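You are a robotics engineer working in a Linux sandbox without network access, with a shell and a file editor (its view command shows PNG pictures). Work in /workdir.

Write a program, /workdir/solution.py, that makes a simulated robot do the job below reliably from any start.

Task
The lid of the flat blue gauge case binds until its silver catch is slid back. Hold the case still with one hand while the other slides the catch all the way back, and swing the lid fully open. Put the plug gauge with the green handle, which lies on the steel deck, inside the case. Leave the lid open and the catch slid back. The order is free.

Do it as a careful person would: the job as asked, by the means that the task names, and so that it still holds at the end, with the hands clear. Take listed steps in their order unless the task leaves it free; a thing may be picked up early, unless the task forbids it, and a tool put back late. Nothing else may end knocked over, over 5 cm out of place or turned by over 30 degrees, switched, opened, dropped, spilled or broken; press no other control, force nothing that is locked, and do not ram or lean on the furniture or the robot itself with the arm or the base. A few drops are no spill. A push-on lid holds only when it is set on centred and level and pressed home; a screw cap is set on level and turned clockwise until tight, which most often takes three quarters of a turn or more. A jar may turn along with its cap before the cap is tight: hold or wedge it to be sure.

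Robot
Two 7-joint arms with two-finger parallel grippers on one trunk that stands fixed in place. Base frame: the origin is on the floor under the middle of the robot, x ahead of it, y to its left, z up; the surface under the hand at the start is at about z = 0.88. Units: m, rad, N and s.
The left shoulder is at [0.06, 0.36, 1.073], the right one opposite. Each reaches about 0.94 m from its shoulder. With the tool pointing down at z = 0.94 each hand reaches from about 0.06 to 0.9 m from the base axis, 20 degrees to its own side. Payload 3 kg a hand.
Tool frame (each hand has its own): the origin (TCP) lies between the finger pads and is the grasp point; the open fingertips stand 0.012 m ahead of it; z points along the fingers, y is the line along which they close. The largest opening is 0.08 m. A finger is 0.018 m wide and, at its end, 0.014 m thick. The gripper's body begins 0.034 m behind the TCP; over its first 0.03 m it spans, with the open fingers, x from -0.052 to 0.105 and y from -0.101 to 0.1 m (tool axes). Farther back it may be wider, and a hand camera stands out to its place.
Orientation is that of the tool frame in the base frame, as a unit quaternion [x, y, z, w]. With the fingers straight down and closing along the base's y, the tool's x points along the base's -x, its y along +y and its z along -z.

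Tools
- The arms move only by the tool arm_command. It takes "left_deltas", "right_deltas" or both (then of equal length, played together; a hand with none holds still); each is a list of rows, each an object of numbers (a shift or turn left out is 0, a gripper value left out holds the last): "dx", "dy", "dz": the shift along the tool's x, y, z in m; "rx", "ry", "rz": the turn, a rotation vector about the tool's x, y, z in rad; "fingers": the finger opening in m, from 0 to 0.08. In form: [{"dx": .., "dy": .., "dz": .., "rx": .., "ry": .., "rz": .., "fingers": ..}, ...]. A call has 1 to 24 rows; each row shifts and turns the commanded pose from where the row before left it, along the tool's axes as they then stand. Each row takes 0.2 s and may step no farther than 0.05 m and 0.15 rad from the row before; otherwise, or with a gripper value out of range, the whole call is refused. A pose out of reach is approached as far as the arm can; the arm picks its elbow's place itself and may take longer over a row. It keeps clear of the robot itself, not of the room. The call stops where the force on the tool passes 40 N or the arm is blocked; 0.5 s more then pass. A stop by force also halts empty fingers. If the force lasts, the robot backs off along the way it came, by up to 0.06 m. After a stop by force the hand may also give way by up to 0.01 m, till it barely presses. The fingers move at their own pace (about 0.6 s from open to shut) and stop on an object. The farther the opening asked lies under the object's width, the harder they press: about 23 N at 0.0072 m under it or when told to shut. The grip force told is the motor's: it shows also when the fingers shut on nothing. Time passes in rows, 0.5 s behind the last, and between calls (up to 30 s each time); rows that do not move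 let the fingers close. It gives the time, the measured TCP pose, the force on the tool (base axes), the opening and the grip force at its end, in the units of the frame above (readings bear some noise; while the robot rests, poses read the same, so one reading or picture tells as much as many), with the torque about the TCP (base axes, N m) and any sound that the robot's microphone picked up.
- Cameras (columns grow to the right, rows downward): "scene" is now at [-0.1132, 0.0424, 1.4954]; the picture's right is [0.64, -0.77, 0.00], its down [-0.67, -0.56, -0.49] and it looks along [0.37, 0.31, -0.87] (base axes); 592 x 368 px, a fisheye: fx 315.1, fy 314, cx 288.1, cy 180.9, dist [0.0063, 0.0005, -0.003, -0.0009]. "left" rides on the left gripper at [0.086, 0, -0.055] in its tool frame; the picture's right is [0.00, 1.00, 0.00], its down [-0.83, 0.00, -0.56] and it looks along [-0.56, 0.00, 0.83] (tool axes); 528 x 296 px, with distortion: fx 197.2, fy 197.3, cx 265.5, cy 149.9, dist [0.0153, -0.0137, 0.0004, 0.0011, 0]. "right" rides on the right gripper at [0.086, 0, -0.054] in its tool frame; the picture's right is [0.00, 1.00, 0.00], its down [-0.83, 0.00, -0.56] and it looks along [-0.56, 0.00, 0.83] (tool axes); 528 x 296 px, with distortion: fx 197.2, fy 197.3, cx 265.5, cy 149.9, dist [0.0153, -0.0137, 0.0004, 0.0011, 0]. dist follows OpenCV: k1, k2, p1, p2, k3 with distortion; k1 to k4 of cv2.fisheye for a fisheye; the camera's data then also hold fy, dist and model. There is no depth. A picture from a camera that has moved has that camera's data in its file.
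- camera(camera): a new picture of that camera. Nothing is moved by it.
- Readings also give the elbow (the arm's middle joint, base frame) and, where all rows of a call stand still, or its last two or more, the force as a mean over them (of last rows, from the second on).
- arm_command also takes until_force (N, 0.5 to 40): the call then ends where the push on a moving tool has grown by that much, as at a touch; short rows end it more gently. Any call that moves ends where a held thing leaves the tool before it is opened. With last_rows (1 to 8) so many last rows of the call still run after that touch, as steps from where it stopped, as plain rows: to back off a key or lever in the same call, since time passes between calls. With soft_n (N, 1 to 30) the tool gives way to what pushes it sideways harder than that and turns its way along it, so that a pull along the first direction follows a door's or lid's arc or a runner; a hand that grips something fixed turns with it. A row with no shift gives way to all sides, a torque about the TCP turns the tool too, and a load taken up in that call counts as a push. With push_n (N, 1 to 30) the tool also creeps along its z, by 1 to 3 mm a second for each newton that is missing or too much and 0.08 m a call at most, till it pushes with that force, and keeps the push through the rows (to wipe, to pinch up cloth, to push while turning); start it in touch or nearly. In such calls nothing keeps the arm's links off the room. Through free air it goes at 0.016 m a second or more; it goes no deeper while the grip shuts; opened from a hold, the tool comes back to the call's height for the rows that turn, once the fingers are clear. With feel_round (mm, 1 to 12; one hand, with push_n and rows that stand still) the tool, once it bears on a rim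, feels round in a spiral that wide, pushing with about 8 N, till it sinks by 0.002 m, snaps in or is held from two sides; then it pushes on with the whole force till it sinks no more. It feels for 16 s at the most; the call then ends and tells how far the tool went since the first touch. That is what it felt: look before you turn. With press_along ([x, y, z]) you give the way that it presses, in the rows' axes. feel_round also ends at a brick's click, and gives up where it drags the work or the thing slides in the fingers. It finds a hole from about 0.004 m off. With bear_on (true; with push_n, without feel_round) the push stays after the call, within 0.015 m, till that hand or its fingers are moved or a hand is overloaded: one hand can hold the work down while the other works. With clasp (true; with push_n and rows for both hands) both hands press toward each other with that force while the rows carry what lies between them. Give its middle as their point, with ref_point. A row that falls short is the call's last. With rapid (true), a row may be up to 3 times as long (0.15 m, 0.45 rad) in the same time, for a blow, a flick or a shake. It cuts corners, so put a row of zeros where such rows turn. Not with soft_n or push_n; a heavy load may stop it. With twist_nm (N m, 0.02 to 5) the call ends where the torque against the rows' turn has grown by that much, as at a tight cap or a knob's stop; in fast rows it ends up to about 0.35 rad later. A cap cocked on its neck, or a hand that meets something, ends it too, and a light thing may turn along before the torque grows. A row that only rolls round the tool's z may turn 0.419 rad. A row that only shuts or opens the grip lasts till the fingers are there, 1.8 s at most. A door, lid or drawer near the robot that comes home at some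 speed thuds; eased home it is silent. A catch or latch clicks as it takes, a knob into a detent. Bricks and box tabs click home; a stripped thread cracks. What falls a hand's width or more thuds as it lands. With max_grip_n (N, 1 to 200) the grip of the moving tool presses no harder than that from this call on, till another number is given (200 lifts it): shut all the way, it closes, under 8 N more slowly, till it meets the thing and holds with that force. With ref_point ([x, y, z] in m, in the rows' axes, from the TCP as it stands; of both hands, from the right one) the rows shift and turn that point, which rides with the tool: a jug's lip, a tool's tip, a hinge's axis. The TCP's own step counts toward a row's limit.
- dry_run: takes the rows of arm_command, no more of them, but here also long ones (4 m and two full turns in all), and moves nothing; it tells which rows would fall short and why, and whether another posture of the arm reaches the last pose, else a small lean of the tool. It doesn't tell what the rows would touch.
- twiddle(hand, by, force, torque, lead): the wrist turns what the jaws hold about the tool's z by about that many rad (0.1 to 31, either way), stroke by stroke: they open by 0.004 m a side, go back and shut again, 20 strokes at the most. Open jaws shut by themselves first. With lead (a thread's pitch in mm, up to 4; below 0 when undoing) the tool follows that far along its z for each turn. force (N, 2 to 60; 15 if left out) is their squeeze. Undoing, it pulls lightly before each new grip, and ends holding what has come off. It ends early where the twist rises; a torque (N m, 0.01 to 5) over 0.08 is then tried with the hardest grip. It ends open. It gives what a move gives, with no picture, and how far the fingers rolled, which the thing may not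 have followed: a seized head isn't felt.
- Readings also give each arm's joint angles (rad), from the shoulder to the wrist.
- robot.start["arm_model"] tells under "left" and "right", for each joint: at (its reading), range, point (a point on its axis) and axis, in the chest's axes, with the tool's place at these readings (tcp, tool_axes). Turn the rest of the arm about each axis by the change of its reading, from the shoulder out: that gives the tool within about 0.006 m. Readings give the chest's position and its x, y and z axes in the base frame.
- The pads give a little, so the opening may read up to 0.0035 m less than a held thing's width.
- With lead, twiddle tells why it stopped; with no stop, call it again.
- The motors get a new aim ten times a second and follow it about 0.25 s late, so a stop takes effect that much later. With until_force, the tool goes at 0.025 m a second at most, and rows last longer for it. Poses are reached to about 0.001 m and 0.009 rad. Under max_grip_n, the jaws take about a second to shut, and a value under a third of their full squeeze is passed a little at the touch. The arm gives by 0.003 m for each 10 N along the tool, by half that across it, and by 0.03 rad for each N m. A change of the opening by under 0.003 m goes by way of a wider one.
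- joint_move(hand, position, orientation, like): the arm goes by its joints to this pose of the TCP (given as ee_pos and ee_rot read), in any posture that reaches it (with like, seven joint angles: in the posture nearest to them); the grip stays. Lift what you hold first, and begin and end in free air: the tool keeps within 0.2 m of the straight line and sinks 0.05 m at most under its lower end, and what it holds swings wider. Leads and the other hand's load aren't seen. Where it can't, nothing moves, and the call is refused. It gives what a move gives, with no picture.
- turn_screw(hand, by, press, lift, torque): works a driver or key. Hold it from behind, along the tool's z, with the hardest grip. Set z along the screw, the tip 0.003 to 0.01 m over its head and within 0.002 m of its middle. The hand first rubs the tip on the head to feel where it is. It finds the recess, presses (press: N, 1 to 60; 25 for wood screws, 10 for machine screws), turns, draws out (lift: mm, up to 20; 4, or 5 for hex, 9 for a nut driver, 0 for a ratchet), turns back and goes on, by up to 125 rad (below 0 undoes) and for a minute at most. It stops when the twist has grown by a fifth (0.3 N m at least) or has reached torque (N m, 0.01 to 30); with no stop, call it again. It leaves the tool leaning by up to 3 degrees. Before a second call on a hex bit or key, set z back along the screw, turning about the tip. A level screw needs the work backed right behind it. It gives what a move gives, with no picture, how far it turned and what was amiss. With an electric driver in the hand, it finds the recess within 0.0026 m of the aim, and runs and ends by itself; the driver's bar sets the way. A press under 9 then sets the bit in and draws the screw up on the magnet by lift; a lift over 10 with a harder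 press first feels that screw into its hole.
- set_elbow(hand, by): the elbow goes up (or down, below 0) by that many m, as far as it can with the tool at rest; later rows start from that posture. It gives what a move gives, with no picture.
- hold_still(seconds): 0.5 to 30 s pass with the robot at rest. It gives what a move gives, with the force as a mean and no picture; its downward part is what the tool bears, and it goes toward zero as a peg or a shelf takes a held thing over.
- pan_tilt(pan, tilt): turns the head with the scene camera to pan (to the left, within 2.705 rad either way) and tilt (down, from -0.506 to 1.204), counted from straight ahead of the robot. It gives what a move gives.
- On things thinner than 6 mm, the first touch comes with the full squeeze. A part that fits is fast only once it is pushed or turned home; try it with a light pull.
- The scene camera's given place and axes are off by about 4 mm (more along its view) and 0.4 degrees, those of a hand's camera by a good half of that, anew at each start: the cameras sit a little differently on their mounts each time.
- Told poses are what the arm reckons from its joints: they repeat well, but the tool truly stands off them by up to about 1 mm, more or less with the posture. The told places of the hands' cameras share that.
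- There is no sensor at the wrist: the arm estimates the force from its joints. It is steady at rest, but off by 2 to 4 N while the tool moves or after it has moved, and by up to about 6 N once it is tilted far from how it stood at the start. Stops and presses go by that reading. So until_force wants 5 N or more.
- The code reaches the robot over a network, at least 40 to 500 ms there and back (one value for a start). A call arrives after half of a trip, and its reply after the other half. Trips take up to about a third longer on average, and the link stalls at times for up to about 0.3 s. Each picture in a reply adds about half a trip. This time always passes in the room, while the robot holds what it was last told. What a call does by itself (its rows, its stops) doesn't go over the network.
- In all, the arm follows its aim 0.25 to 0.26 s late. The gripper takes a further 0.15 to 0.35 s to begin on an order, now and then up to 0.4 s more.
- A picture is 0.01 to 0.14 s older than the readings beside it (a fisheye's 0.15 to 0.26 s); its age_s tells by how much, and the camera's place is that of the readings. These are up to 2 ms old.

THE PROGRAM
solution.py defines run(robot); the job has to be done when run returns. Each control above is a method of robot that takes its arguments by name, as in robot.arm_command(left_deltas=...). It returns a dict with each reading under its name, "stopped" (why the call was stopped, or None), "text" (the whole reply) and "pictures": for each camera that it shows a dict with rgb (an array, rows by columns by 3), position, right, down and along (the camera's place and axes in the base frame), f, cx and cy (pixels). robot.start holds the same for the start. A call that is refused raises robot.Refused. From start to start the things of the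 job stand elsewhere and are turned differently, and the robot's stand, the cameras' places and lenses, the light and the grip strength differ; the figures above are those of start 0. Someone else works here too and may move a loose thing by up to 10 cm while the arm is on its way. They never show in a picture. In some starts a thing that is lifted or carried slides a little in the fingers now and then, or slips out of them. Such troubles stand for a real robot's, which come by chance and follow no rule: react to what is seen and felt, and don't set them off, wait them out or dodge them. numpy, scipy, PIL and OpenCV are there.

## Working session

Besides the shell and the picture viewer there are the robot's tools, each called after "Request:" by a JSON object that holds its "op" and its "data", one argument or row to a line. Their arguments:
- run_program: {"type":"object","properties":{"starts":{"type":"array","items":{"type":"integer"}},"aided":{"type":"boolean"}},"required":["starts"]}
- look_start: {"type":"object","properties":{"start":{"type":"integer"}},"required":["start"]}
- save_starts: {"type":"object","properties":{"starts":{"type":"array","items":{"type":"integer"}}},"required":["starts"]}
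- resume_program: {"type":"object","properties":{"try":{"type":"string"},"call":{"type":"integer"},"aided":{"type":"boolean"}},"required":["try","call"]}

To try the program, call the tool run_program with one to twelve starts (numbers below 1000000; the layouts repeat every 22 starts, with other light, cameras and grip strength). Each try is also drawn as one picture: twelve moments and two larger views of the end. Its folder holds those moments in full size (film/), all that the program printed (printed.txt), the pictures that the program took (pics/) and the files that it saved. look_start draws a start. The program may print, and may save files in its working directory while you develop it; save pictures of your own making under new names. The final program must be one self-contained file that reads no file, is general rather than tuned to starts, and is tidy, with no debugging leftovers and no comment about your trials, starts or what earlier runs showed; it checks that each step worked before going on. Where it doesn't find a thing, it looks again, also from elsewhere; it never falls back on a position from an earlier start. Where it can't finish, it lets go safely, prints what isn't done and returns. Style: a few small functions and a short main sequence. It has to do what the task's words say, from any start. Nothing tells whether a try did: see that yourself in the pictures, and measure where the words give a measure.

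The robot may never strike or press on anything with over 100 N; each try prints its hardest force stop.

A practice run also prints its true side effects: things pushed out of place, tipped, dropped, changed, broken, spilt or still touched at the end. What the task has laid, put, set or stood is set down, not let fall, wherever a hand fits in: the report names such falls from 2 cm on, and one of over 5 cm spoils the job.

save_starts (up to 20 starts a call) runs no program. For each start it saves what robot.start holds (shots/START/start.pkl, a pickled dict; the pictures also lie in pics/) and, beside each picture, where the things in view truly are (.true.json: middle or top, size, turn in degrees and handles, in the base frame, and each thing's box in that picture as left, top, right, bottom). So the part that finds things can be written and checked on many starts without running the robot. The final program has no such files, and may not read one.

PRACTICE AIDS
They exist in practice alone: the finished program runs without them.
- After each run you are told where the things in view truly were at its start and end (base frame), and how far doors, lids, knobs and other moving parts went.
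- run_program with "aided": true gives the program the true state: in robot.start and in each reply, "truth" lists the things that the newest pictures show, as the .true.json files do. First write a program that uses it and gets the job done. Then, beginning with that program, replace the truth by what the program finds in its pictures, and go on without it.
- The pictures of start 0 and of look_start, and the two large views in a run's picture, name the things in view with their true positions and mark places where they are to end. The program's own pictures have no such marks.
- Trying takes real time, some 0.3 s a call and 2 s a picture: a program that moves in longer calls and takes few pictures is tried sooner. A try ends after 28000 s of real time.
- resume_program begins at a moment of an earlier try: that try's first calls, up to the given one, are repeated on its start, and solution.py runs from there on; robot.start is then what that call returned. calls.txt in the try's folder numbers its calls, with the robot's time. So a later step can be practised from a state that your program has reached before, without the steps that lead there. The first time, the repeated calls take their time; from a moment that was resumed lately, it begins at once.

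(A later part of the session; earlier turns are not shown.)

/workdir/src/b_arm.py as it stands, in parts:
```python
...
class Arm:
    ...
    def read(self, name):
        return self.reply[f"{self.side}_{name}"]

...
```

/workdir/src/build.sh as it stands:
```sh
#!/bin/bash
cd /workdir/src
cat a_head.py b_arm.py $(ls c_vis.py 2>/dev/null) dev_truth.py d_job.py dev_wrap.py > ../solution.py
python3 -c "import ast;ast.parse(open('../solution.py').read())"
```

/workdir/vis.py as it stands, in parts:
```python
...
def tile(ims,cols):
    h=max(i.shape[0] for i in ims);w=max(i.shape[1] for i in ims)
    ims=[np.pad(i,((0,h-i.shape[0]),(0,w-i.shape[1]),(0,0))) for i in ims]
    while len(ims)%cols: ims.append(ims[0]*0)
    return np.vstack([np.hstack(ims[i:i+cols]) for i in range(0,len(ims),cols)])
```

```bash
cd /workdir; cat > src/c_vis.py <<'EOF'
# ---------------------------------------------------------------- seeing

class View:
    """A picture, balanced on its greys, with its camera's geometry."""

    def __init__(self, picture):
        self.picture, self.eye = picture, np.array(picture["position"])
        self.axes = np.array([picture[key] for key in ("right", "down", "along")])
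        rgb = cv2.GaussianBlur(picture["rgb"].astype(np.float32), (0, 0), 0.7) + 8
        sample = rgb[::4, ::4].reshape(-1, 3)
        sample = np.log(sample[(sample.min(1) > 50) & (sample.max(1) < 255)])
        sample, cast = sample - sample.mean(1, keepdims=True), np.zeros(3)
        for _ in range(4):
            off = np.linalg.norm(sample - cast, axis=1)
            cast = np.median(sample[off <= np.quantile(off, 0.4)], axis=0)
        red, green, blue = np.moveaxis(np.log(rgb) - cast.astype(np.float32), 2, 0)
        self.light = green
        self.blue = np.minimum(blue - red, 2 * (blue - green))
        self.green = green - np.maximum(red, blue)
        self.red = red - np.maximum(green, blue)

    def pixels(self, points):
        x, y, z = np.moveaxis((np.asarray(points) - self.eye) @ self.axes.T, -1, 0)
        k, radius = self.picture["dist"], np.hypot(x, y) + 1e-9
        angle = np.arctan2(radius, z)
        if self.picture["model"] == "fisheye":
            bent = angle * np.polyval([k[3], k[2], k[1], k[0], 1], angle ** 2)
        else:
            slope = np.tan(np.minimum(angle, 1.1))
            bent = slope * np.polyval([k[4], k[1], k[0], 1], slope ** 2) + np.maximum(angle - 1.1, 0) * 5
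        return np.stack([self.picture["cx"] + self.picture["f"] * bent * x / radius,
                         self.picture["cy"] + self.picture["fy"] * bent * y / radius], axis=-1)


EOF
cat > data.py <<'EOF'
import pickle,glob,json
exec(open('/workdir/src/a_head.py').read());exec(open('/workdir/src/c_vis.py').read())
from vis import tile
np.set_printoptions(precision=3,suppress=True,linewidth=170)
def views(pat):
    for d in sorted(glob.glob('/workdir/runs/'+pat)):
        try: V=pickle.load(open(d+'/views.pkl','rb'))
        except Exception: continue
        for i,v in enumerate(V):
            if 'who' in v: v['id']=(d.split('/')[-1],i);yield v
def shots(cams=('scene',)):
    for d in sorted(glob.glob('/workdir/shots/*'),key=lambda x:int(x.split('/')[-1])):
        s=pickle.load(open(d+'/start.pkl','rb'));T={}
        for c in('scene','left','right'):
            for t in json.load(open(f'{d}/pics/000_{c}.true.json'))['things']: T.setdefault(t['name'],t)
        for c in cams:
            yield dict(s['pictures'][c],cam=c,truth=T,seen=[t['name'] for t in json.load(open(f'{d}/pics/000_{c}.true.json'))['things']],who=['start'],id=('shot'+d.split('/')[-1],c))
def tcase(v):
    T=v['truth'];c=T['blue gauge case'];return np.r_[c['centre'][:2],np.radians(c['yaw']),np.radians(T['gauge case lid']['now'])]
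def tgauge(v):
    g=v['truth']['green plug gauge'];return np.r_[g['centre'][:2],np.radians(g['yaw']+90)]
EOF
python3 - <<'EOF'
from data import *
V=list(views('018*'));S=list(shots())
sel=[S[4],S[22],S[30]]+[v for v in V if v['id'] in [('018_start4',0),('018_start4',3),('018_start9',10),('018_start0',19),('018_start10',8),('018_start12',13),('018_start15',2)]]
ims=[]
for v in sel:
    w=View(v);f=lambda a:cv2.applyColorMap(np.clip(a*200+30,0,255).astype(np.uint8),cv2.COLORMAP_JET)
    ims+=[cv2.resize(x,(400,240),interpolation=cv2.INTER_AREA) for x in (v['rgb'][:,:,::-1],f(w.blue))]
cv2.imwrite('pics/v.png',tile(ims,4))
EOF
```

```text
(no output)
```

View /workdir/pics/v.png

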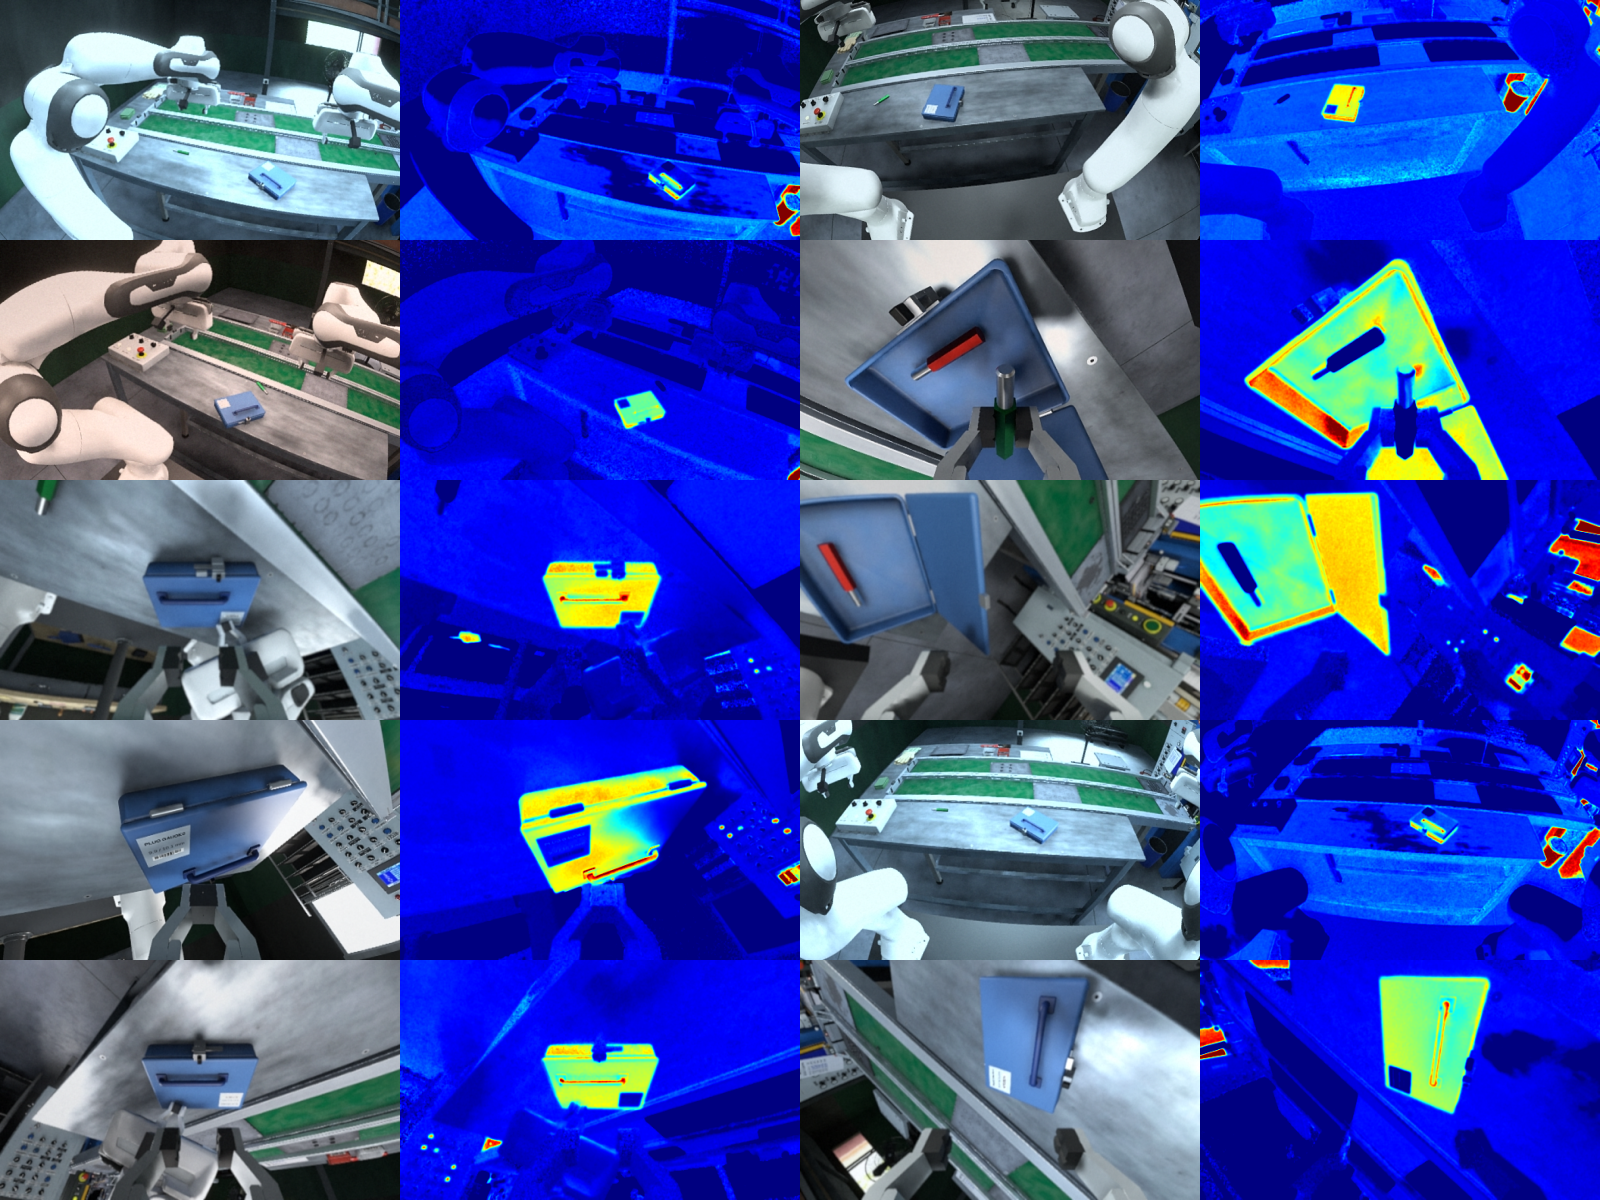

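```bash
cd /workdir && ls && cat build.sh && cat src/a_head.py src/b_arm.py
```

```text
__pycache__
data.py
guard.py
guard2.py
kin.py
lib.py
mont.py
pics
place_opt.py
plan0.py
plan1.py
runs
sh.py
shots
solution.py
src
start0
tab.py
vis.pycat: build.sh: No such file or directory
```

```bash
cd /workdir && cat src/c_vis.py src/dev_truth.py src/d_job.py src/dev_wrap.py
```

```text
# ---------------------------------------------------------------- seeing

class View:
    """A picture, balanced on its greys, with its camera's geometry."""

    def __init__(self, picture):
        self.picture, self.eye = picture, np.array(picture["position"])
        self.axes = np.array([picture[key] for key in ("right", "down", "along")])
        rgb = cv2.GaussianBlur(picture["rgb"].astype(np.float32), (0, 0), 0.7) + 8
        sample = rgb[::4, ::4].reshape(-1, 3)
        sample = np.log(sample[(sample.min(1) > 50) & (sample.max(1) < 255)])
        sample, cast = sample - sample.mean(1, keepdims=True), np.zeros(3)
        for _ in range(4):
            off = np.linalg.norm(sample - cast, axis=1)
            cast = np.median(sample[off <= np.quantile(off, 0.4)], axis=0)
        red, green, blue = np.moveaxis(np.log(rgb) - cast.astype(np.float32), 2, 0)
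        self.light = green
        self.blue = np.minimum(blue - red, 2 * (blue - green))
        self.green = green - np.maximum(red, blue)
        self.red = red - np.maximum(green, blue)

    def pixels(self, points):
        x, y, z = np.moveaxis((np.asarray(points) - self.eye) @ self.axes.T, -1, 0)
        k, radius = self.picture["dist"], np.hypot(x, y) + 1e-9
        angle = np.arctan2(radius, z)
        if self.picture["model"] == "fisheye":
            bent = angle * np.polyval([k[3], k[2], k[1], k[0], 1], angle ** 2)
        else:
            slope = np.tan(np.minimum(angle, 1.1))
            bent = slope * np.polyval([k[4], k[1], k[0], 1], slope ** 2) + np.maximum(angle - 1.1, 0) * 5
        return np.stack([self.picture["cx"] + self.picture["f"] * bent * x / radius,
                         self.picture["cy"] + self.picture["fy"] * bent * y / radius], axis=-1)


# ---- truth stubs
TR={}
def t_case():
    c=TR['blue gauge case'];return np.r_[c['centre'][:2],np.radians(c['yaw']),np.radians(TR['gauge case lid']['now'])]
def t_gauge():
    g=TR['green plug gauge'];return np.r_[g['centre'][:2],np.radians(g['yaw']+90)]
# ---------------------------------------------------------------- the hands' ways

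def fingertips(point, rotation):
    """The pose that puts the shut fingers' lowest edge at a point's height, their middle over it."""
    drop = np.abs(rotation[2, :2]) @ [0.009, 0.014]
    return point + drop * UP - TIP * rotation[:, 2], rotation


def hold_path(case, side):
    """Down onto the back of the lid, leaning away from the catch and, if asked, to one side."""
    rotation = aim(case[2] + np.pi + 0.8 * side, 0.55, -0.8 * side)
    touch = fingertips(at(case, [-0.038, -0.04 * side, TOP]), rotation)
    return [raised(touch, 1.05), touch]


def catch_path(case):
    """Down around the catch's tab, leaning away from the case, and along the catch's way."""
    rotation = aim(case[2], 0.3)
    shut, back = (fingertips(at(case, [CATCH, y, TOP + 0.002]), rotation) for y in (0, -TRAVEL - 0.0015))
    return [backed(shut, 0.11), shut, back]


def lid_path(case, roll):
    """One slanted finger pad goes under the lid's tongue, carries it up and pushes the lid home."""
    lean, opening = 0.56, 0.07
    rotation = aim(case[2], lean, roll)
    to_tcp = -opening / 2 * aim(case[2], lean)[:, 0] - TIP * rotation[:, 2]
    path = []
    for angle in range(0, 115, 6):
        edge = [np.interp(angle, [0, 30, 58, 75], [0.0642, 0.0611, 0.06, 0.05]), 0.003,
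                np.interp(angle, [0, 30, 58], [RIM - 0.0046, RIM - 0.0012, RIM])]
        path.append((at(case, on_lid(edge, np.radians(angle))) + to_tcp, rotation))
    before = (path[0][0] + 0.012 * turn("z", case[2])[:, 0], rotation)
    return [raised(before, 1.05), before] + path


def bed(case, side):
    """The gauge's place in the case: aslant behind the red gauge, where a hand clears the lid."""
    return np.r_[at(case, [-0.01, 0.04 * side, 0])[:2], case[2] + 0.54 * side]


def carry_path(gauge, flip, case, side):
    """Down to the gauge, over to the case and down into it."""
    pick = (np.r_[gauge[:2], DECK + TIP + 0.002], aim(gauge[2] + flip))
    place = bed(case, side)
    lay = (np.r_[place[:2], DECK + TIP + 0.0055], aim(place[2]))
    return [raised(pick, 1.10), pick, raised(pick, 1.07), raised(lay, 1.07), lay]


# ---------------------------------------------------------------- the job

class Job:
    def __init__(self, robot):
        self.robot = robot
        self.arms = [Arm(robot, "left"), Arm(robot, "right")]
        self.case = self.gauge = None

    def survey(self):
        for arm in self.arms:
            arm.park()
        self.robot.pan_tilt(pan=0.1, tilt=0.85)
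        self.robot.camera(camera="scene")
        self.case, self.gauge = t_case(), t_gauge()

    def see_case(self, arm):
        arm.look()
        case, before = t_case(), self.case
        self.case = case
        if np.linalg.norm(case[:2] - before[:2]) > 0.02:
            raise Trouble("the case has been moved")

    def see_gauge(self, arm):
        arm.look()
        gauge, before = t_gauge(), self.gauge
        self.gauge = gauge
        if np.linalg.norm(gauge[:2] - before[:2]) > 0.02:
            raise Trouble("the gauge has been moved")

    def share_work(self):
        """Which arm holds, from which side, and which slides, with room between their wrists."""
        options = []
        for (holder, slider), side in itertools.product(itertools.permutations(self.arms), (0, 1, -1)):
            hold_ease, holding = holder.plan(hold_path(self.case, side))
            slide_ease, sliding = slider.plan(catch_path(self.case))
            if min(hold_ease, slide_ease) >= 0:
                room = cdist(holder.outline(holding[-1]), np.vstack([slider.outline(q) for q in sliding])).min() - 0.11
                options.append((min(hold_ease, slide_ease, 6 * room) + room, holder, side, slider))
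        if not options:
            raise Trouble("the case is out of reach of both hands together")
        return max(options, key=lambda option: option[0])[1:]

    def slide_catch(self):
        holder, side, slider = self.share_work()
        holder.grip(0)
        holder.begin(hold_path(self.case, side))
        self.see_case(holder)
        holder.move([raised(hold_path(self.case, side)[1], 0.97)])
        self.see_case(holder)
        touch = hold_path(self.case, side)[1]
        holder.move([raised(touch, touch[0][2] + 0.015)])
        holder.ease(raised(touch, touch[0][2] + 0.002))
        holder.command([{}] * 6, push_n=18, bear_on=True, press_along=(touch[1].T @ -UP).tolist())
        print("# hold err", holder.pose[0] - touch[0])
        slider.grip(0.025)
        slider.begin(catch_path(self.case))
        self.see_case(slider)
        _, shut, back = catch_path(self.case)
        slider.move([backed(shut, 0.02)])
        self.see_case(slider)
        slider.ease(shut)
        slider.grip(0)
        self.see_case(slider)
        slider.move([back], 0.002)
        self.see_case(slider)
        slider.grip(0.025)
        slider.move([backed(back, 0.04)])
        self.see_case(slider)
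        slider.move([backed(shut, 0.11)])
        self.see_case(slider)
        slider.park()
        holder.park()

    def open_lid(self):
        arm, roll = max(itertools.product(self.arms, (np.pi / 2, -np.pi / 2)),
                        key=lambda way: way[0].plan(lid_path(self.case, way[1]))[0])
        arm.grip(0.07)
        arm.begin(lid_path(self.case, roll))
        self.see_case(arm)
        arm.move([raised(lid_path(self.case, roll)[1], 0.975)])
        self.see_case(arm)
        _, before, under, *swing = lid_path(self.case, roll)
        arm.move([raised(before, before[0][2] + 0.012)])
        arm.ease(before)
        arm.move([under], 0.004)
        arm.move(swing)
        self.see_case(arm)
        position, rotation = swing[-1]
        ahead = turn("z", self.case[2])[:, 0]
        arm.move([(position + 0.012 * ahead, rotation)], 0.003)
        arm.move([(position + 0.012 * ahead - 0.07 * rotation[:, 2], rotation)])
        self.see_case(arm)
        arm.park()

    def stow_gauge(self):
        ways = itertools.product(self.arms, (0, np.pi), (1, -1))
        arm, flip, side = max(ways, key=lambda way: way[0].plan(carry_path(self.gauge, way[1], self.case, way[2]))[0])
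        arm.grip(0.03)
        arm.begin(carry_path(self.gauge, flip, self.case, side))
        self.see_gauge(arm)
        arm.move([raised(carry_path(self.gauge, flip, self.case, side)[1], 0.94)])
        self.see_gauge(arm)
        _, pick, up, over, _ = carry_path(self.gauge, flip, self.case, side)
        arm.move([raised(pick, 0.918)])
        arm.ease(pick)
        arm.grip(0)
        arm.move([raised(pick, 0.93)])
        arm.look()
        arm.move([up, over])
        self.see_case(arm)
        lay = carry_path(self.gauge, flip, self.case, side)[-1]
        arm.move([raised(lay, 0.95)])
        self.see_case(arm)
        arm.move([raised(lay, 0.925)])
        arm.ease(lay)
        arm.look()
        arm.grip(0.02)
        arm.rise(0.97)
        self.see_case(arm)
        arm.rise(1.07)
        self.see_case(arm)
        arm.park()


def run(robot):
    job = Job(robot)
    for step in (job.slide_catch, job.open_lid, job.stow_gauge):
        for _ in range(2):
            try:
                job.survey()
                step()
                break
            except (Trouble, robot.Refused) as trouble:
                print(f"{step.__name__}: {trouble}")
        else:
            break
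    job.survey()


# ---- development wrapper
import pickle as _pickle, sys as _sys, traceback as _tb
_run = run
_VIEWS = []
class _Spy:
    def __init__(s, robot):
        s._r = robot; s.start = robot.start; s.Refused = robot.Refused; s.n = 0; s.t = 0
        s._truth(robot.start)
    def _truth(s, r):
        for t in r.get('truth', []): TR[t['name']] = t
    def __getattr__(s, name):
        f = getattr(s._r, name)
        def call(**kw):
            s.n += 1
            who = [x.name for x in _tb.extract_stack()[:-1] if x.filename.endswith('solution.py') and x.name not in ('run', 'command', '<genexpr>')]
            try: r = f(**kw)
            except s._r.Refused as e:
                print(s.n, name, 'REFUSED', e); raise
            s._truth(r)
            if name == 'camera':
                T = {t['name']: t for t in r.get('truth', [])}
                _VIEWS.append(dict(r['pictures'][kw['camera']], cam=kw['camera'], truth=dict(TR), seen=list(T), who=who, n=s.n))
                c, k, l, g, d = (T.get(x) for x in ('blue gauge case', 'gauge case catch', 'gauge case lid', 'green plug gauge', 'red plug gauge'))
                print(s.n, 'PIC', len(_VIEWS) - 1, kw['camera'], '/'.join(who), *(['case', c['centre'], c['yaw'], c['tilt']] if c else []), *(['catch', k['now']] if k else []), *(['lid', l['now']] if l else []), *(['green', g['centre'], g['yaw'], g['tilt']] if g else []), *(['red', d['centre'], d['yaw']] if d else []))
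            else:
                h = kw.get('hand') or ('left' if 'left_deltas' in kw else 'right')
                extra = [l[-160:] for l in r['text'].split('\n') if 'heard' in l or 'reach' in l]
                print(s.n, r['time_s'], name[:5], h[0], '/'.join(who), r[h + '_ee_pos'], 'F', r[h + '_force'], 'w', r[h + '_gripper_width'], r[h + '_grasp_force'], 'q', np.round(r[h + '_joint angles'], 1).tolist(), ('STOP ' + r['stopped'][:90]) if r['stopped'] else '', *extra)
            return r
        return call
def run(robot):
    out = _sys.stdout
    _sys.stdout = open('log.txt', 'w', buffering=1)
    try: _run(_Spy(robot))
    finally:
        _pickle.dump(_VIEWS, open('views.pkl', 'wb'))
        _sys.stdout = out
        print(''.join(l for l in open('log.txt') if l[0] not in '0123456789#' or 'STOP' in l or 'heard' in l or 'REFUSED' in l)[:1500])
```

```bash
cd /workdir && cat data.py vis.py sh.py plan0.py; ls runs shots; nproc; free -g; python -c "import cv2,scipy,numpy;print(cv2.__version__,scipy.__version__,numpy.__version__)"
```

```text
import pickle,glob,json
exec(open('/workdir/src/a_head.py').read());exec(open('/workdir/src/c_vis.py').read())
from vis import tile
np.set_printoptions(precision=3,suppress=True,linewidth=170)
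def views(pat):
    for d in sorted(glob.glob('/workdir/runs/'+pat)):
        try: V=pickle.load(open(d+'/views.pkl','rb'))
        except Exception: continue
        for i,v in enumerate(V):
            if 'who' in v: v['id']=(d.split('/')[-1],i);yield v
def shots(cams=('scene',)):
    for d in sorted(glob.glob('/workdir/shots/*'),key=lambda x:int(x.split('/')[-1])):
        s=pickle.load(open(d+'/start.pkl','rb'));T={}
        for c in('scene','left','right'):
            for t in json.load(open(f'{d}/pics/000_{c}.true.json'))['things']: T.setdefault(t['name'],t)
        for c in cams:
            yield dict(s['pictures'][c],cam=c,truth=T,seen=[t['name'] for t in json.load(open(f'{d}/pics/000_{c}.true.json'))['things']],who=['start'],id=('shot'+d.split('/')[-1],c))
def tcase(v):
    T=v['truth'];c=T['blue gauge case'];return np.r_[c['centre'][:2],np.radians(c['yaw']),np.radians(T['gauge case lid']['now'])]
def tgauge(v):
    g=v['truth']['green plug gauge'];return np.r_[g['centre'][:2],np.radians(g['yaw']+90)]
import numpy as np,cv2
def project(pic,P):
    P=np.asarray(P,float);d=P-np.asarray(pic['position'])
    x=d@pic['right'];y=d@pic['down'];z=d@pic['along']
    k=pic['dist']
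    if pic['model']=='fisheye':
        r=np.hypot(x,y)+1e-12;t=np.arctan2(r,z);t2=t*t
        s=t*(1+k[0]*t2+k[1]*t2**2+k[2]*t2**3+k[3]*t2**4)/r
        u,v=x*s,y*s
    else:
        z=np.maximum(z,1e-6);a,b=x/z,y/z;r2=a*a+b*b
        s=1+k[0]*r2+k[1]*r2**2+k[4]*r2**3
        u=a*s+2*k[2]*a*b+k[3]*(r2+2*a*a);v=b*s+k[2]*(r2+2*b*b)+2*k[3]*a*b
    return np.stack([pic['cx']+pic['f']*u,pic['cy']+pic['fy']*v],-1)
def ray(pic,uv):
    K=np.array([[pic['f'],0,pic['cx']],[0,pic['fy'],pic['cy']],[0,0,1]])
    uv=np.asarray(uv,float).reshape(-1,1,2)
    if pic['model']=='fisheye': n=cv2.fisheye.undistortPoints(uv,K,np.array(pic['dist']))
    else: n=cv2.undistortPoints(uv,K,np.array(pic['dist']))
    n=n.reshape(-1,2)
    d=n[:,:1]*pic['right']+n[:,1:]*pic['down']+pic['along']
    return d/np.linalg.norm(d,axis=1,keepdims=True)
def plane(pic,o,a,b,ra,rb,res):
    A,B=np.meshgrid(np.arange(ra[0],ra[1],res),np.arange(rb[0],rb[1],res))
    P=o+A[...,None]*a+B[...,None]*b
    uv=project(pic,P).astype(np.float32)
    return cv2.remap(pic['rgb'][:,:,::-1],uv[...,0],uv[...,1],cv2.INTER_CUBIC)
def grid(im,ra,rb,res,step=0.01):
    im=im.copy()
    for x in np.arange(np.ceil(ra[0]/step)*step,ra[1],step):
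        i=int(round((x-ra[0])/res));cv2.line(im,(i,0),(i,8),(0,255,255),1);cv2.putText(im,str(int(round(x*1000))),(i-8,20),0,0.33,(0,255,255),1)
        for y in np.arange(np.ceil(rb[0]/step)*step,rb[1],step):
            cv2.circle(im,(i,int(round((y-rb[0])/res))),1,(0,0,255),-1)
    for y in np.arange(np.ceil(rb[0]/step)*step,rb[1],step):
        i=int(round((y-rb[0])/res));cv2.line(im,(0,i),(8,i),(0,255,255),1);cv2.putText(im,str(int(round(y*1000))),(10,i+4),0,0.33,(0,255,255),1)
    return im
def tile(ims,cols):
    h=max(i.shape[0] for i in ims);w=max(i.shape[1] for i in ims)
    ims=[np.pad(i,((0,h-i.shape[0]),(0,w-i.shape[1]),(0,0))) for i in ims]
    while len(ims)%cols: ims.append(ims[0]*0)
    return np.vstack([np.hstack(ims[i:i+cols]) for i in range(0,len(ims),cols)])
import sys,glob,pickle,cv2
from vis import tile
d=sorted(glob.glob('runs/*'))[-1] if len(sys.argv)<2 or sys.argv[1]=='-' else glob.glob('runs/%03d*'%int(sys.argv[1]))[0]
P=pickle.load(open(d+'/views.pkl','rb'))
idx=eval(sys.argv[2]) if len(sys.argv)>2 else range(len(P))
ims=[]
for i in idx:
    im=P[i]['rgb'][:,:,::-1].copy();cv2.putText(im,str(i),(5,20),0,0.7,(0,255,255),2);ims.append(im)
cv2.imwrite('pics/v.png',tile(ims,int(sys.argv[3]) if len(sys.argv)>3 else 3))
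import numpy as np, pickle, json
from scipy.spatial.transform import Rotation
np.set_printoptions(precision=3,suppress=True,linewidth=170)
UP=np.array([0,0,1.])
def aim(heading,lean=0.,roll=0.):
    return Rotation.from_euler('ZYZ',[heading,lean,roll]).as_matrix()@np.diag([1.,-1,-1])
def at(t,X,Y,z):
    c,s=np.cos(t[2]),np.sin(t[2]);return np.array([t[0]+c*X-s*Y,t[1]+s*X+c*Y,z])
class Arm:
    def __init__(s,start,side):
        m=start['arm_model'][side];o=np.array(start['chest position']);s.side=side;s.sign=1 if side=='left' else -1
        s.q0=np.array(m['at']);s.lim=np.array(m['range']).T;s.pt=np.array(m['point'])+o;s.ax=np.array(m['axis'])
        s.tcp=np.array(m['tcp'])+o;s.R=np.array(m['tool_axes']).T
    def fk(s,q):
        R=np.eye(3);t=np.zeros(3);P=[];A=[]
        for p,a,turn in zip(s.pt,s.ax,Rotation.from_rotvec(s.ax*(q-s.q0)[:,None]).as_matrix()):
            P.append(R@p+t);A.append(R@a);R=R@turn;t=P[-1]-R@p
        p=R@s.tcp+t;P=np.array(P);A=np.array(A)
        return p,R@s.R,np.vstack([np.cross(A,p-P).T,A.T]),P
    def solve(s,q,pose,it=25):
        for i in range(it):
            p,R,J,_=s.fk(q)
            e=np.r_[pose[0]-p,Rotation.from_matrix(pose[1]@R.T).as_rotvec()]
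            if np.abs(e).max()<5e-4: return q
            dq=J.T@np.linalg.solve(J@J.T+1e-4*np.eye(6),e)
            q=q+dq*min(1,0.4/np.abs(dq).max())
    def seed(s,pose):
        d=pose[0]-s.pt[0];h=np.arctan2(d[1],d[0]);x=np.arctan2(pose[1][1,0],pose[1][0,0])
        q7=(s.sign*(x-h-np.pi)+3.93)%(2*np.pi)-3.93
        return np.array([-s.sign*h,0.3,0,1.8,0,1.5,q7])
    def margin(s,q):
        return min((q-s.lim[0]).min(),(s.lim[1]-q).min(),q[5]-0.1,q[3]-0.45)
    def plan(s,path,swings=(0,)):
        q0=s.solve(s.seed(path[0]),path[0]);best=(-1,None,None)
        if q0 is None: return best
        n=np.linalg.svd(s.fk(q0)[2])[2][-1]
        for w in swings:
            q=q0+w*n;Q=[]
            for pose in path:
                q=s.solve(q,pose)
                if q is None: break
                Q.append(q)
            else:
                m=min(0.6,min(map(s.margin,Q)))-0.1*abs(w)
                if m>best[0]: best=(m,Q[0],Q)
        return best
def layouts():
    out=[]
    for s in range(22):
        T={}
        for c in ['scene','left','right']:
            for t in json.load(open(f'shots/{s}/pics/000_{c}.true.json'))['things']: T.setdefault(t['name'],t)
        c=T['blue gauge case'];g=T['green plug gauge']
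        out.append((np.r_[c['centre'][:2],np.radians(c['yaw'])],np.r_[g['centre'][:2],np.radians(g['yaw']+90)]))
    return out
def lid_path(case,roll,tau=0.56):
    R=aim(case[2],tau,roll);out=np.array([*(np.cos(tau)*np.array([np.cos(case[2]),np.sin(case[2])])),-np.sin(tau)])
    P=[]
    for a in (0,30,60,90,110):
        X=np.interp(a,[0,30,58,75],[0.0642,0.0611,0.06,0.05])+0.065;z=np.interp(a,[0,30,58],[0.9034,0.9068,0.908])-0.908
        c,s=np.cos(np.radians(a)),np.sin(np.radians(a))
        P.append((at(case,-0.065+c*X-s*z,0.003,0.908+s*X+c*z)-0.035*out-0.012*R[:,2],R))
    return [(P[0][0]+0.1*UP,R)]+P
def segd(A,B):
    t=np.linspace(0,1,12)[:,None]
    a=np.vstack([A[i]+t*(A[i+1]-A[i]) for i in range(len(A)-1)]);b=np.vstack([B[i]+t*(B[i+1]-B[i]) for i in range(len(B)-1)])
    return np.linalg.norm(a[:,None]-b,axis=2).min()
if __name__=='__main__':
    st=pickle.load(open('shots/20/start.pkl','rb'));L,R=Arm(st,'left'),Arm(st,'right')
    for i,(c,g) in enumerate(layouts()):
        print(i,c[:2],round(np.degrees(c[2])),'lid',np.array([a.plan(lid_path(c,r))[0] for a in (L,R) for r in (np.pi/2,-np.pi/2)]),np.array([a.plan(lid_path(c,r),(0,.4,-.4,.8,-.8))[0] for a in (L,R) for r in (np.pi/2,-np.pi/2)]),end=' ')
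        for ca,ho in ((L,R),(R,L)):
            Rc=aim(c[2],0.26);pc=at(c,0.072,0,0.934)
            m,_,Q=ca.plan([(pc+0.1*UP,Rc),(pc,Rc),(at(c,0.072,-0.025,0.934),Rc)])
            Rh=aim(c[2]+np.pi,0.35);ph=at(c,-0.035,0,0.931)
            m2,_,Q2=ho.plan([(ph+0.1*UP,Rh),(ph,Rh)])
            d=segd(ca.fk(Q[1])[3][[3,4,6]],ho.fk(Q2[1])[3][[3,4,6]]) if Q and Q2 else -1
            print('| catch',ca.side[0],np.array([m,m2,d]),end=' ')
        print()
runs:
003_start20
004_start20
005_start20
006_start20
007_start20
008_start20
009_start20
010_start20
011_start20
012_start20
013_start20
014_start16
015_start20
016_start20
017_start20
018_start0
018_start10
018_start11
018_start12
018_start15
018_start2
018_start3
018_start4
018_start5
018_start6
018_start7
018_start9

shots:
0
1
10
11
12
13
14
15
16
17
18
19
2
20
21
22
23
24
25
26
27
28
29
3
30
31
32
33
34
35
36
37
38
39
4
5
6
7
8
9
2
               total        used        free      shared  buff/cache   available
Mem:               3           0           3           0           0           3
Swap:              0           0           0
4.12.0 1.16.1 2.3.5
```

```bash
cd /workdir && ls src; cat src/build.sh; cat src/a_head.py src/b_arm.py
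```

```text
a_head.py
b_arm.py
build.sh
c_vis.py
d_job.py
dev_truth.py
dev_wrap.py
#!/bin/bash
cd /workdir/src
cat a_head.py b_arm.py $(ls c_vis.py 2>/dev/null) dev_truth.py d_job.py dev_wrap.py > ../solution.py
python3 -c "import ast;ast.parse(open('../solution.py').read())"
"""Slide the gauge case's catch back, swing its lid open and lay the green plug gauge inside.

A place is (x, y, heading). The case's heading points from its hinge to its catch and a fourth
number is its lid's angle; the gauge's heading points from its handle to its tip.
A pose is (position, rotation matrix) of a tool, and a path is a list of poses.
"""
import itertools

import cv2
import numpy as np
from scipy.optimize import least_squares
from scipy.spatial.distance import cdist
from scipy.spatial.transform import Rotation

UP = np.array([0.0, 0.0, 1.0])
DECK = 0.88                     # height of the steel deck
RIM, TOP = 0.908, 0.918         # heights of the case's rim and of its shut lid
HINGE = -0.065                  # hinge and catch, ahead of the case's middle
CATCH = 0.069
TRAVEL = 0.022                  # the catch's way, to the case's right
OPEN = np.radians(105)          # the lid's stop
TIP = 0.012                     # fingertips, ahead of the TCP


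class Trouble(Exception):
    """A step did not work out."""


# ---------------------------------------------------------------- geometry

def turn(axis, angle):
    return Rotation.from_euler(axis, angle).as_matrix()


def at(place, points):
    """Base coordinates of points given ahead of and to the left of a place, and by height."""
    return np.asarray(points) @ turn("z", place[2]).T + [place[0], place[1], 0]


def on_lid(points, angle):
    """Where points of the shut lid are once it has swung by the angle."""
    hinge = np.array([HINGE, 0, RIM])
    return (np.asarray(points) - hinge) @ turn("y", angle) + hinge


def aim(heading, lean=0.0, roll=0.0):
    """Fingers down, the hand leaning toward the heading, its camera that way but for the roll."""
    return turn("ZYZ", [heading, lean, roll]) @ np.diag([1.0, -1.0, -1.0])


def raised(pose, height):
    return np.r_[pose[0][:2], height], pose[1]


def backed(pose, distance):
    return pose[0] - distance * pose[1][:, 2], pose[1]


def subdivide(path, step):
    """The path with poses put in, so that none is more than a row from the one before."""
    poses = [path[0]]
    for (p0, r0), (p1, r1) in zip(path, path[1:]):
        spin = Rotation.from_matrix(r0.T @ r1).as_rotvec()
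        count = int(max(np.linalg.norm(p1 - p0) / step, np.linalg.norm(spin) / 0.14)) + 1
        poses += [(p0 + k * (p1 - p0), r0 @ Rotation.from_rotvec(k * spin).as_matrix())
                  for k in np.arange(1, count + 1) / count]
    return poses


# ---------------------------------------------------------------- arms

class Arm:
    """One arm with its gripper and camera."""

    def __init__(self, robot, side):
        self.robot, self.side, self.reply = robot, side, robot.start
        self.sign = 1 if side == "left" else -1
        self.model = {key: np.array(value) for key, value in robot.start["arm_model"][side].items()}
        self.chest = np.array(robot.start["chest position"])

    def read(self, name):
        return self.reply[f"{self.side}_{name}"]

    @property
    def pose(self):
        return np.array(self.read("ee_pos")), Rotation.from_quat(self.read("ee_rot")).as_matrix()

    def kinematics(self, joints):
        """The tool's position, rotation and Jacobian, and the joints' places."""
        model, rotation, shift, points, axes = self.model, np.eye(3), self.chest, [], []
        spins = Rotation.from_rotvec(model["axis"] * (joints - model["at"])[:, None]).as_matrix()
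        for point, axis, spin in zip(model["point"], model["axis"], spins):
            points.append(rotation @ point + shift)
            axes.append(rotation @ axis)
            rotation = rotation @ spin
            shift = points[-1] - rotation @ point
        tcp = rotation @ model["tcp"] + shift
        jacobian = np.hstack([np.cross(axes, tcp - points), axes]).T
        return tcp, rotation @ model["tool_axes"].T, jacobian, np.array(points)

    def outline(self, joints):
        """Middles of balls of 0.055 m that fill the wrist, the forearm and its inward plate."""
        tcp, rotation, jacobian, points = self.kinematics(joints)
        forearm = np.linspace(points[4], points[3], 8)
        wrist = tcp - np.outer([0.13, 0.17, 0.21, 0.25], rotation[:, 2])
        return np.vstack([wrist, forearm, forearm[:5] - 0.07 * self.sign * jacobian[3:, 5]])

    def track(self, joints, path):
        """The joint angles along a path, or None where it is out of reach."""
        angles = []
        for position, rotation in subdivide(path, 0.04):
            for _ in range(25):
                tcp, axes, jacobian, _ = self.kinematics(joints)
                error = np.r_[position - tcp, Rotation.from_matrix(rotation @ axes.T).as_rotvec()]
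                if np.abs(error).max() < 1e-3:
                    break
                change = jacobian.T @ np.linalg.solve(jacobian @ jacobian.T + 1e-4 * np.eye(6), error)
                joints = joints + change / max(1, np.abs(change).max() / 0.4)
            else:
                return None
            angles.append(joints)
        return np.array(angles)

    def plan(self, path):
        """How freely the arm can follow a path (below 0: not at all), and the joint angles along it."""
        position, rotation = path[0]
        out = position - self.chest - self.model["point"][0]
        bearing = np.arctan2(out[1], out[0])
        roll = self.sign * (np.arctan2(rotation[1, 0], rotation[0, 0]) - bearing - np.pi)
        low, high = self.model["range"].T
        best = (-1.0, None)
        for swivel in (0.0, 0.6, -0.6):
            seed = [-self.sign * bearing - swivel, 0.3, swivel, 1.8, 0, 1.5, (roll + 3.93) % (2 * np.pi) - 3.93]
            angles = self.track(np.array(seed), path)
            if angles is not None:
                stretch, bend = angles[:, 3].min() - 0.45, angles[:, 5].min() + 0.05
                ease = min((angles - low).min(), (high - angles).min(), stretch, bend, 0.5)
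                best = max(best, (ease - 0.05 * abs(swivel), angles), key=lambda option: option[0])
            if best[0] > 0.45:
                break
        return best

    def command(self, rows, **options):
        self.reply = self.robot.arm_command(**{f"{self.side}_deltas": rows}, **options)
        return not self.reply["stopped"]

    def follow(self, path, step=0.04, **options):
        """Move along a path; tell whether the hand got to its end."""
        poses, rows = subdivide([self.pose] + path, step), []
        for (p0, r0), (p1, r1) in zip(poses, poses[1:]):
            delta = np.r_[r0.T @ (p1 - p0), Rotation.from_matrix(r0.T @ r1).as_rotvec()]
            rows.append(dict(zip(("dx", "dy", "dz", "rx", "ry", "rz"), delta.tolist())))
        done = all(self.command(rows[i:i + 24], **options) for i in range(0, len(rows), 24))
        return done and np.linalg.norm(self.pose[0] - path[-1][0]) < 0.01

    def move(self, path, step=0.04, **options):
        if not self.follow(path, step, **options):
            raise Trouble(f"the {self.side} hand did not get to where it was sent")

    def ease(self, pose):
        """Go the last bit slowly, ready to stop at a touch."""
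        self.move([pose], 0.003, until_force=9)

    def grip(self, opening):
        """Set the fingers; tell how far apart they came to rest."""
        self.command([{"fingers": opening}, {}])
        return self.read("gripper_width")

    def rise(self, height):
        if self.pose[0][2] < height - 0.01:
            self.follow([raised(self.pose, height)])

    def begin(self, path):
        """Go through free air to a path's first pose, in the posture that suits the path."""
        ease, angles = self.plan(path)
        if ease < 0:
            raise Trouble(f"the {self.side} arm cannot reach its work")
        self.rise(1.03)
        self.reply = self.robot.joint_move(hand=self.side, position=path[0][0].tolist(), like=angles[0].tolist(),
                                           orientation=Rotation.from_matrix(path[0][1]).as_quat().tolist())
        if self.reply["stopped"]:
            raise Trouble(f"the {self.side} arm was stopped on its way")

    def park(self):
        position = np.array([0.34, 0.55 * self.sign, 1.22])
        if np.linalg.norm(self.pose[0] - position) > 0.01:
            self.begin([(position, aim(np.pi + 0.5 * self.sign))])

    def look(self):
        return self.robot.camera(camera=self.side)["pictures"][self.side]
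```

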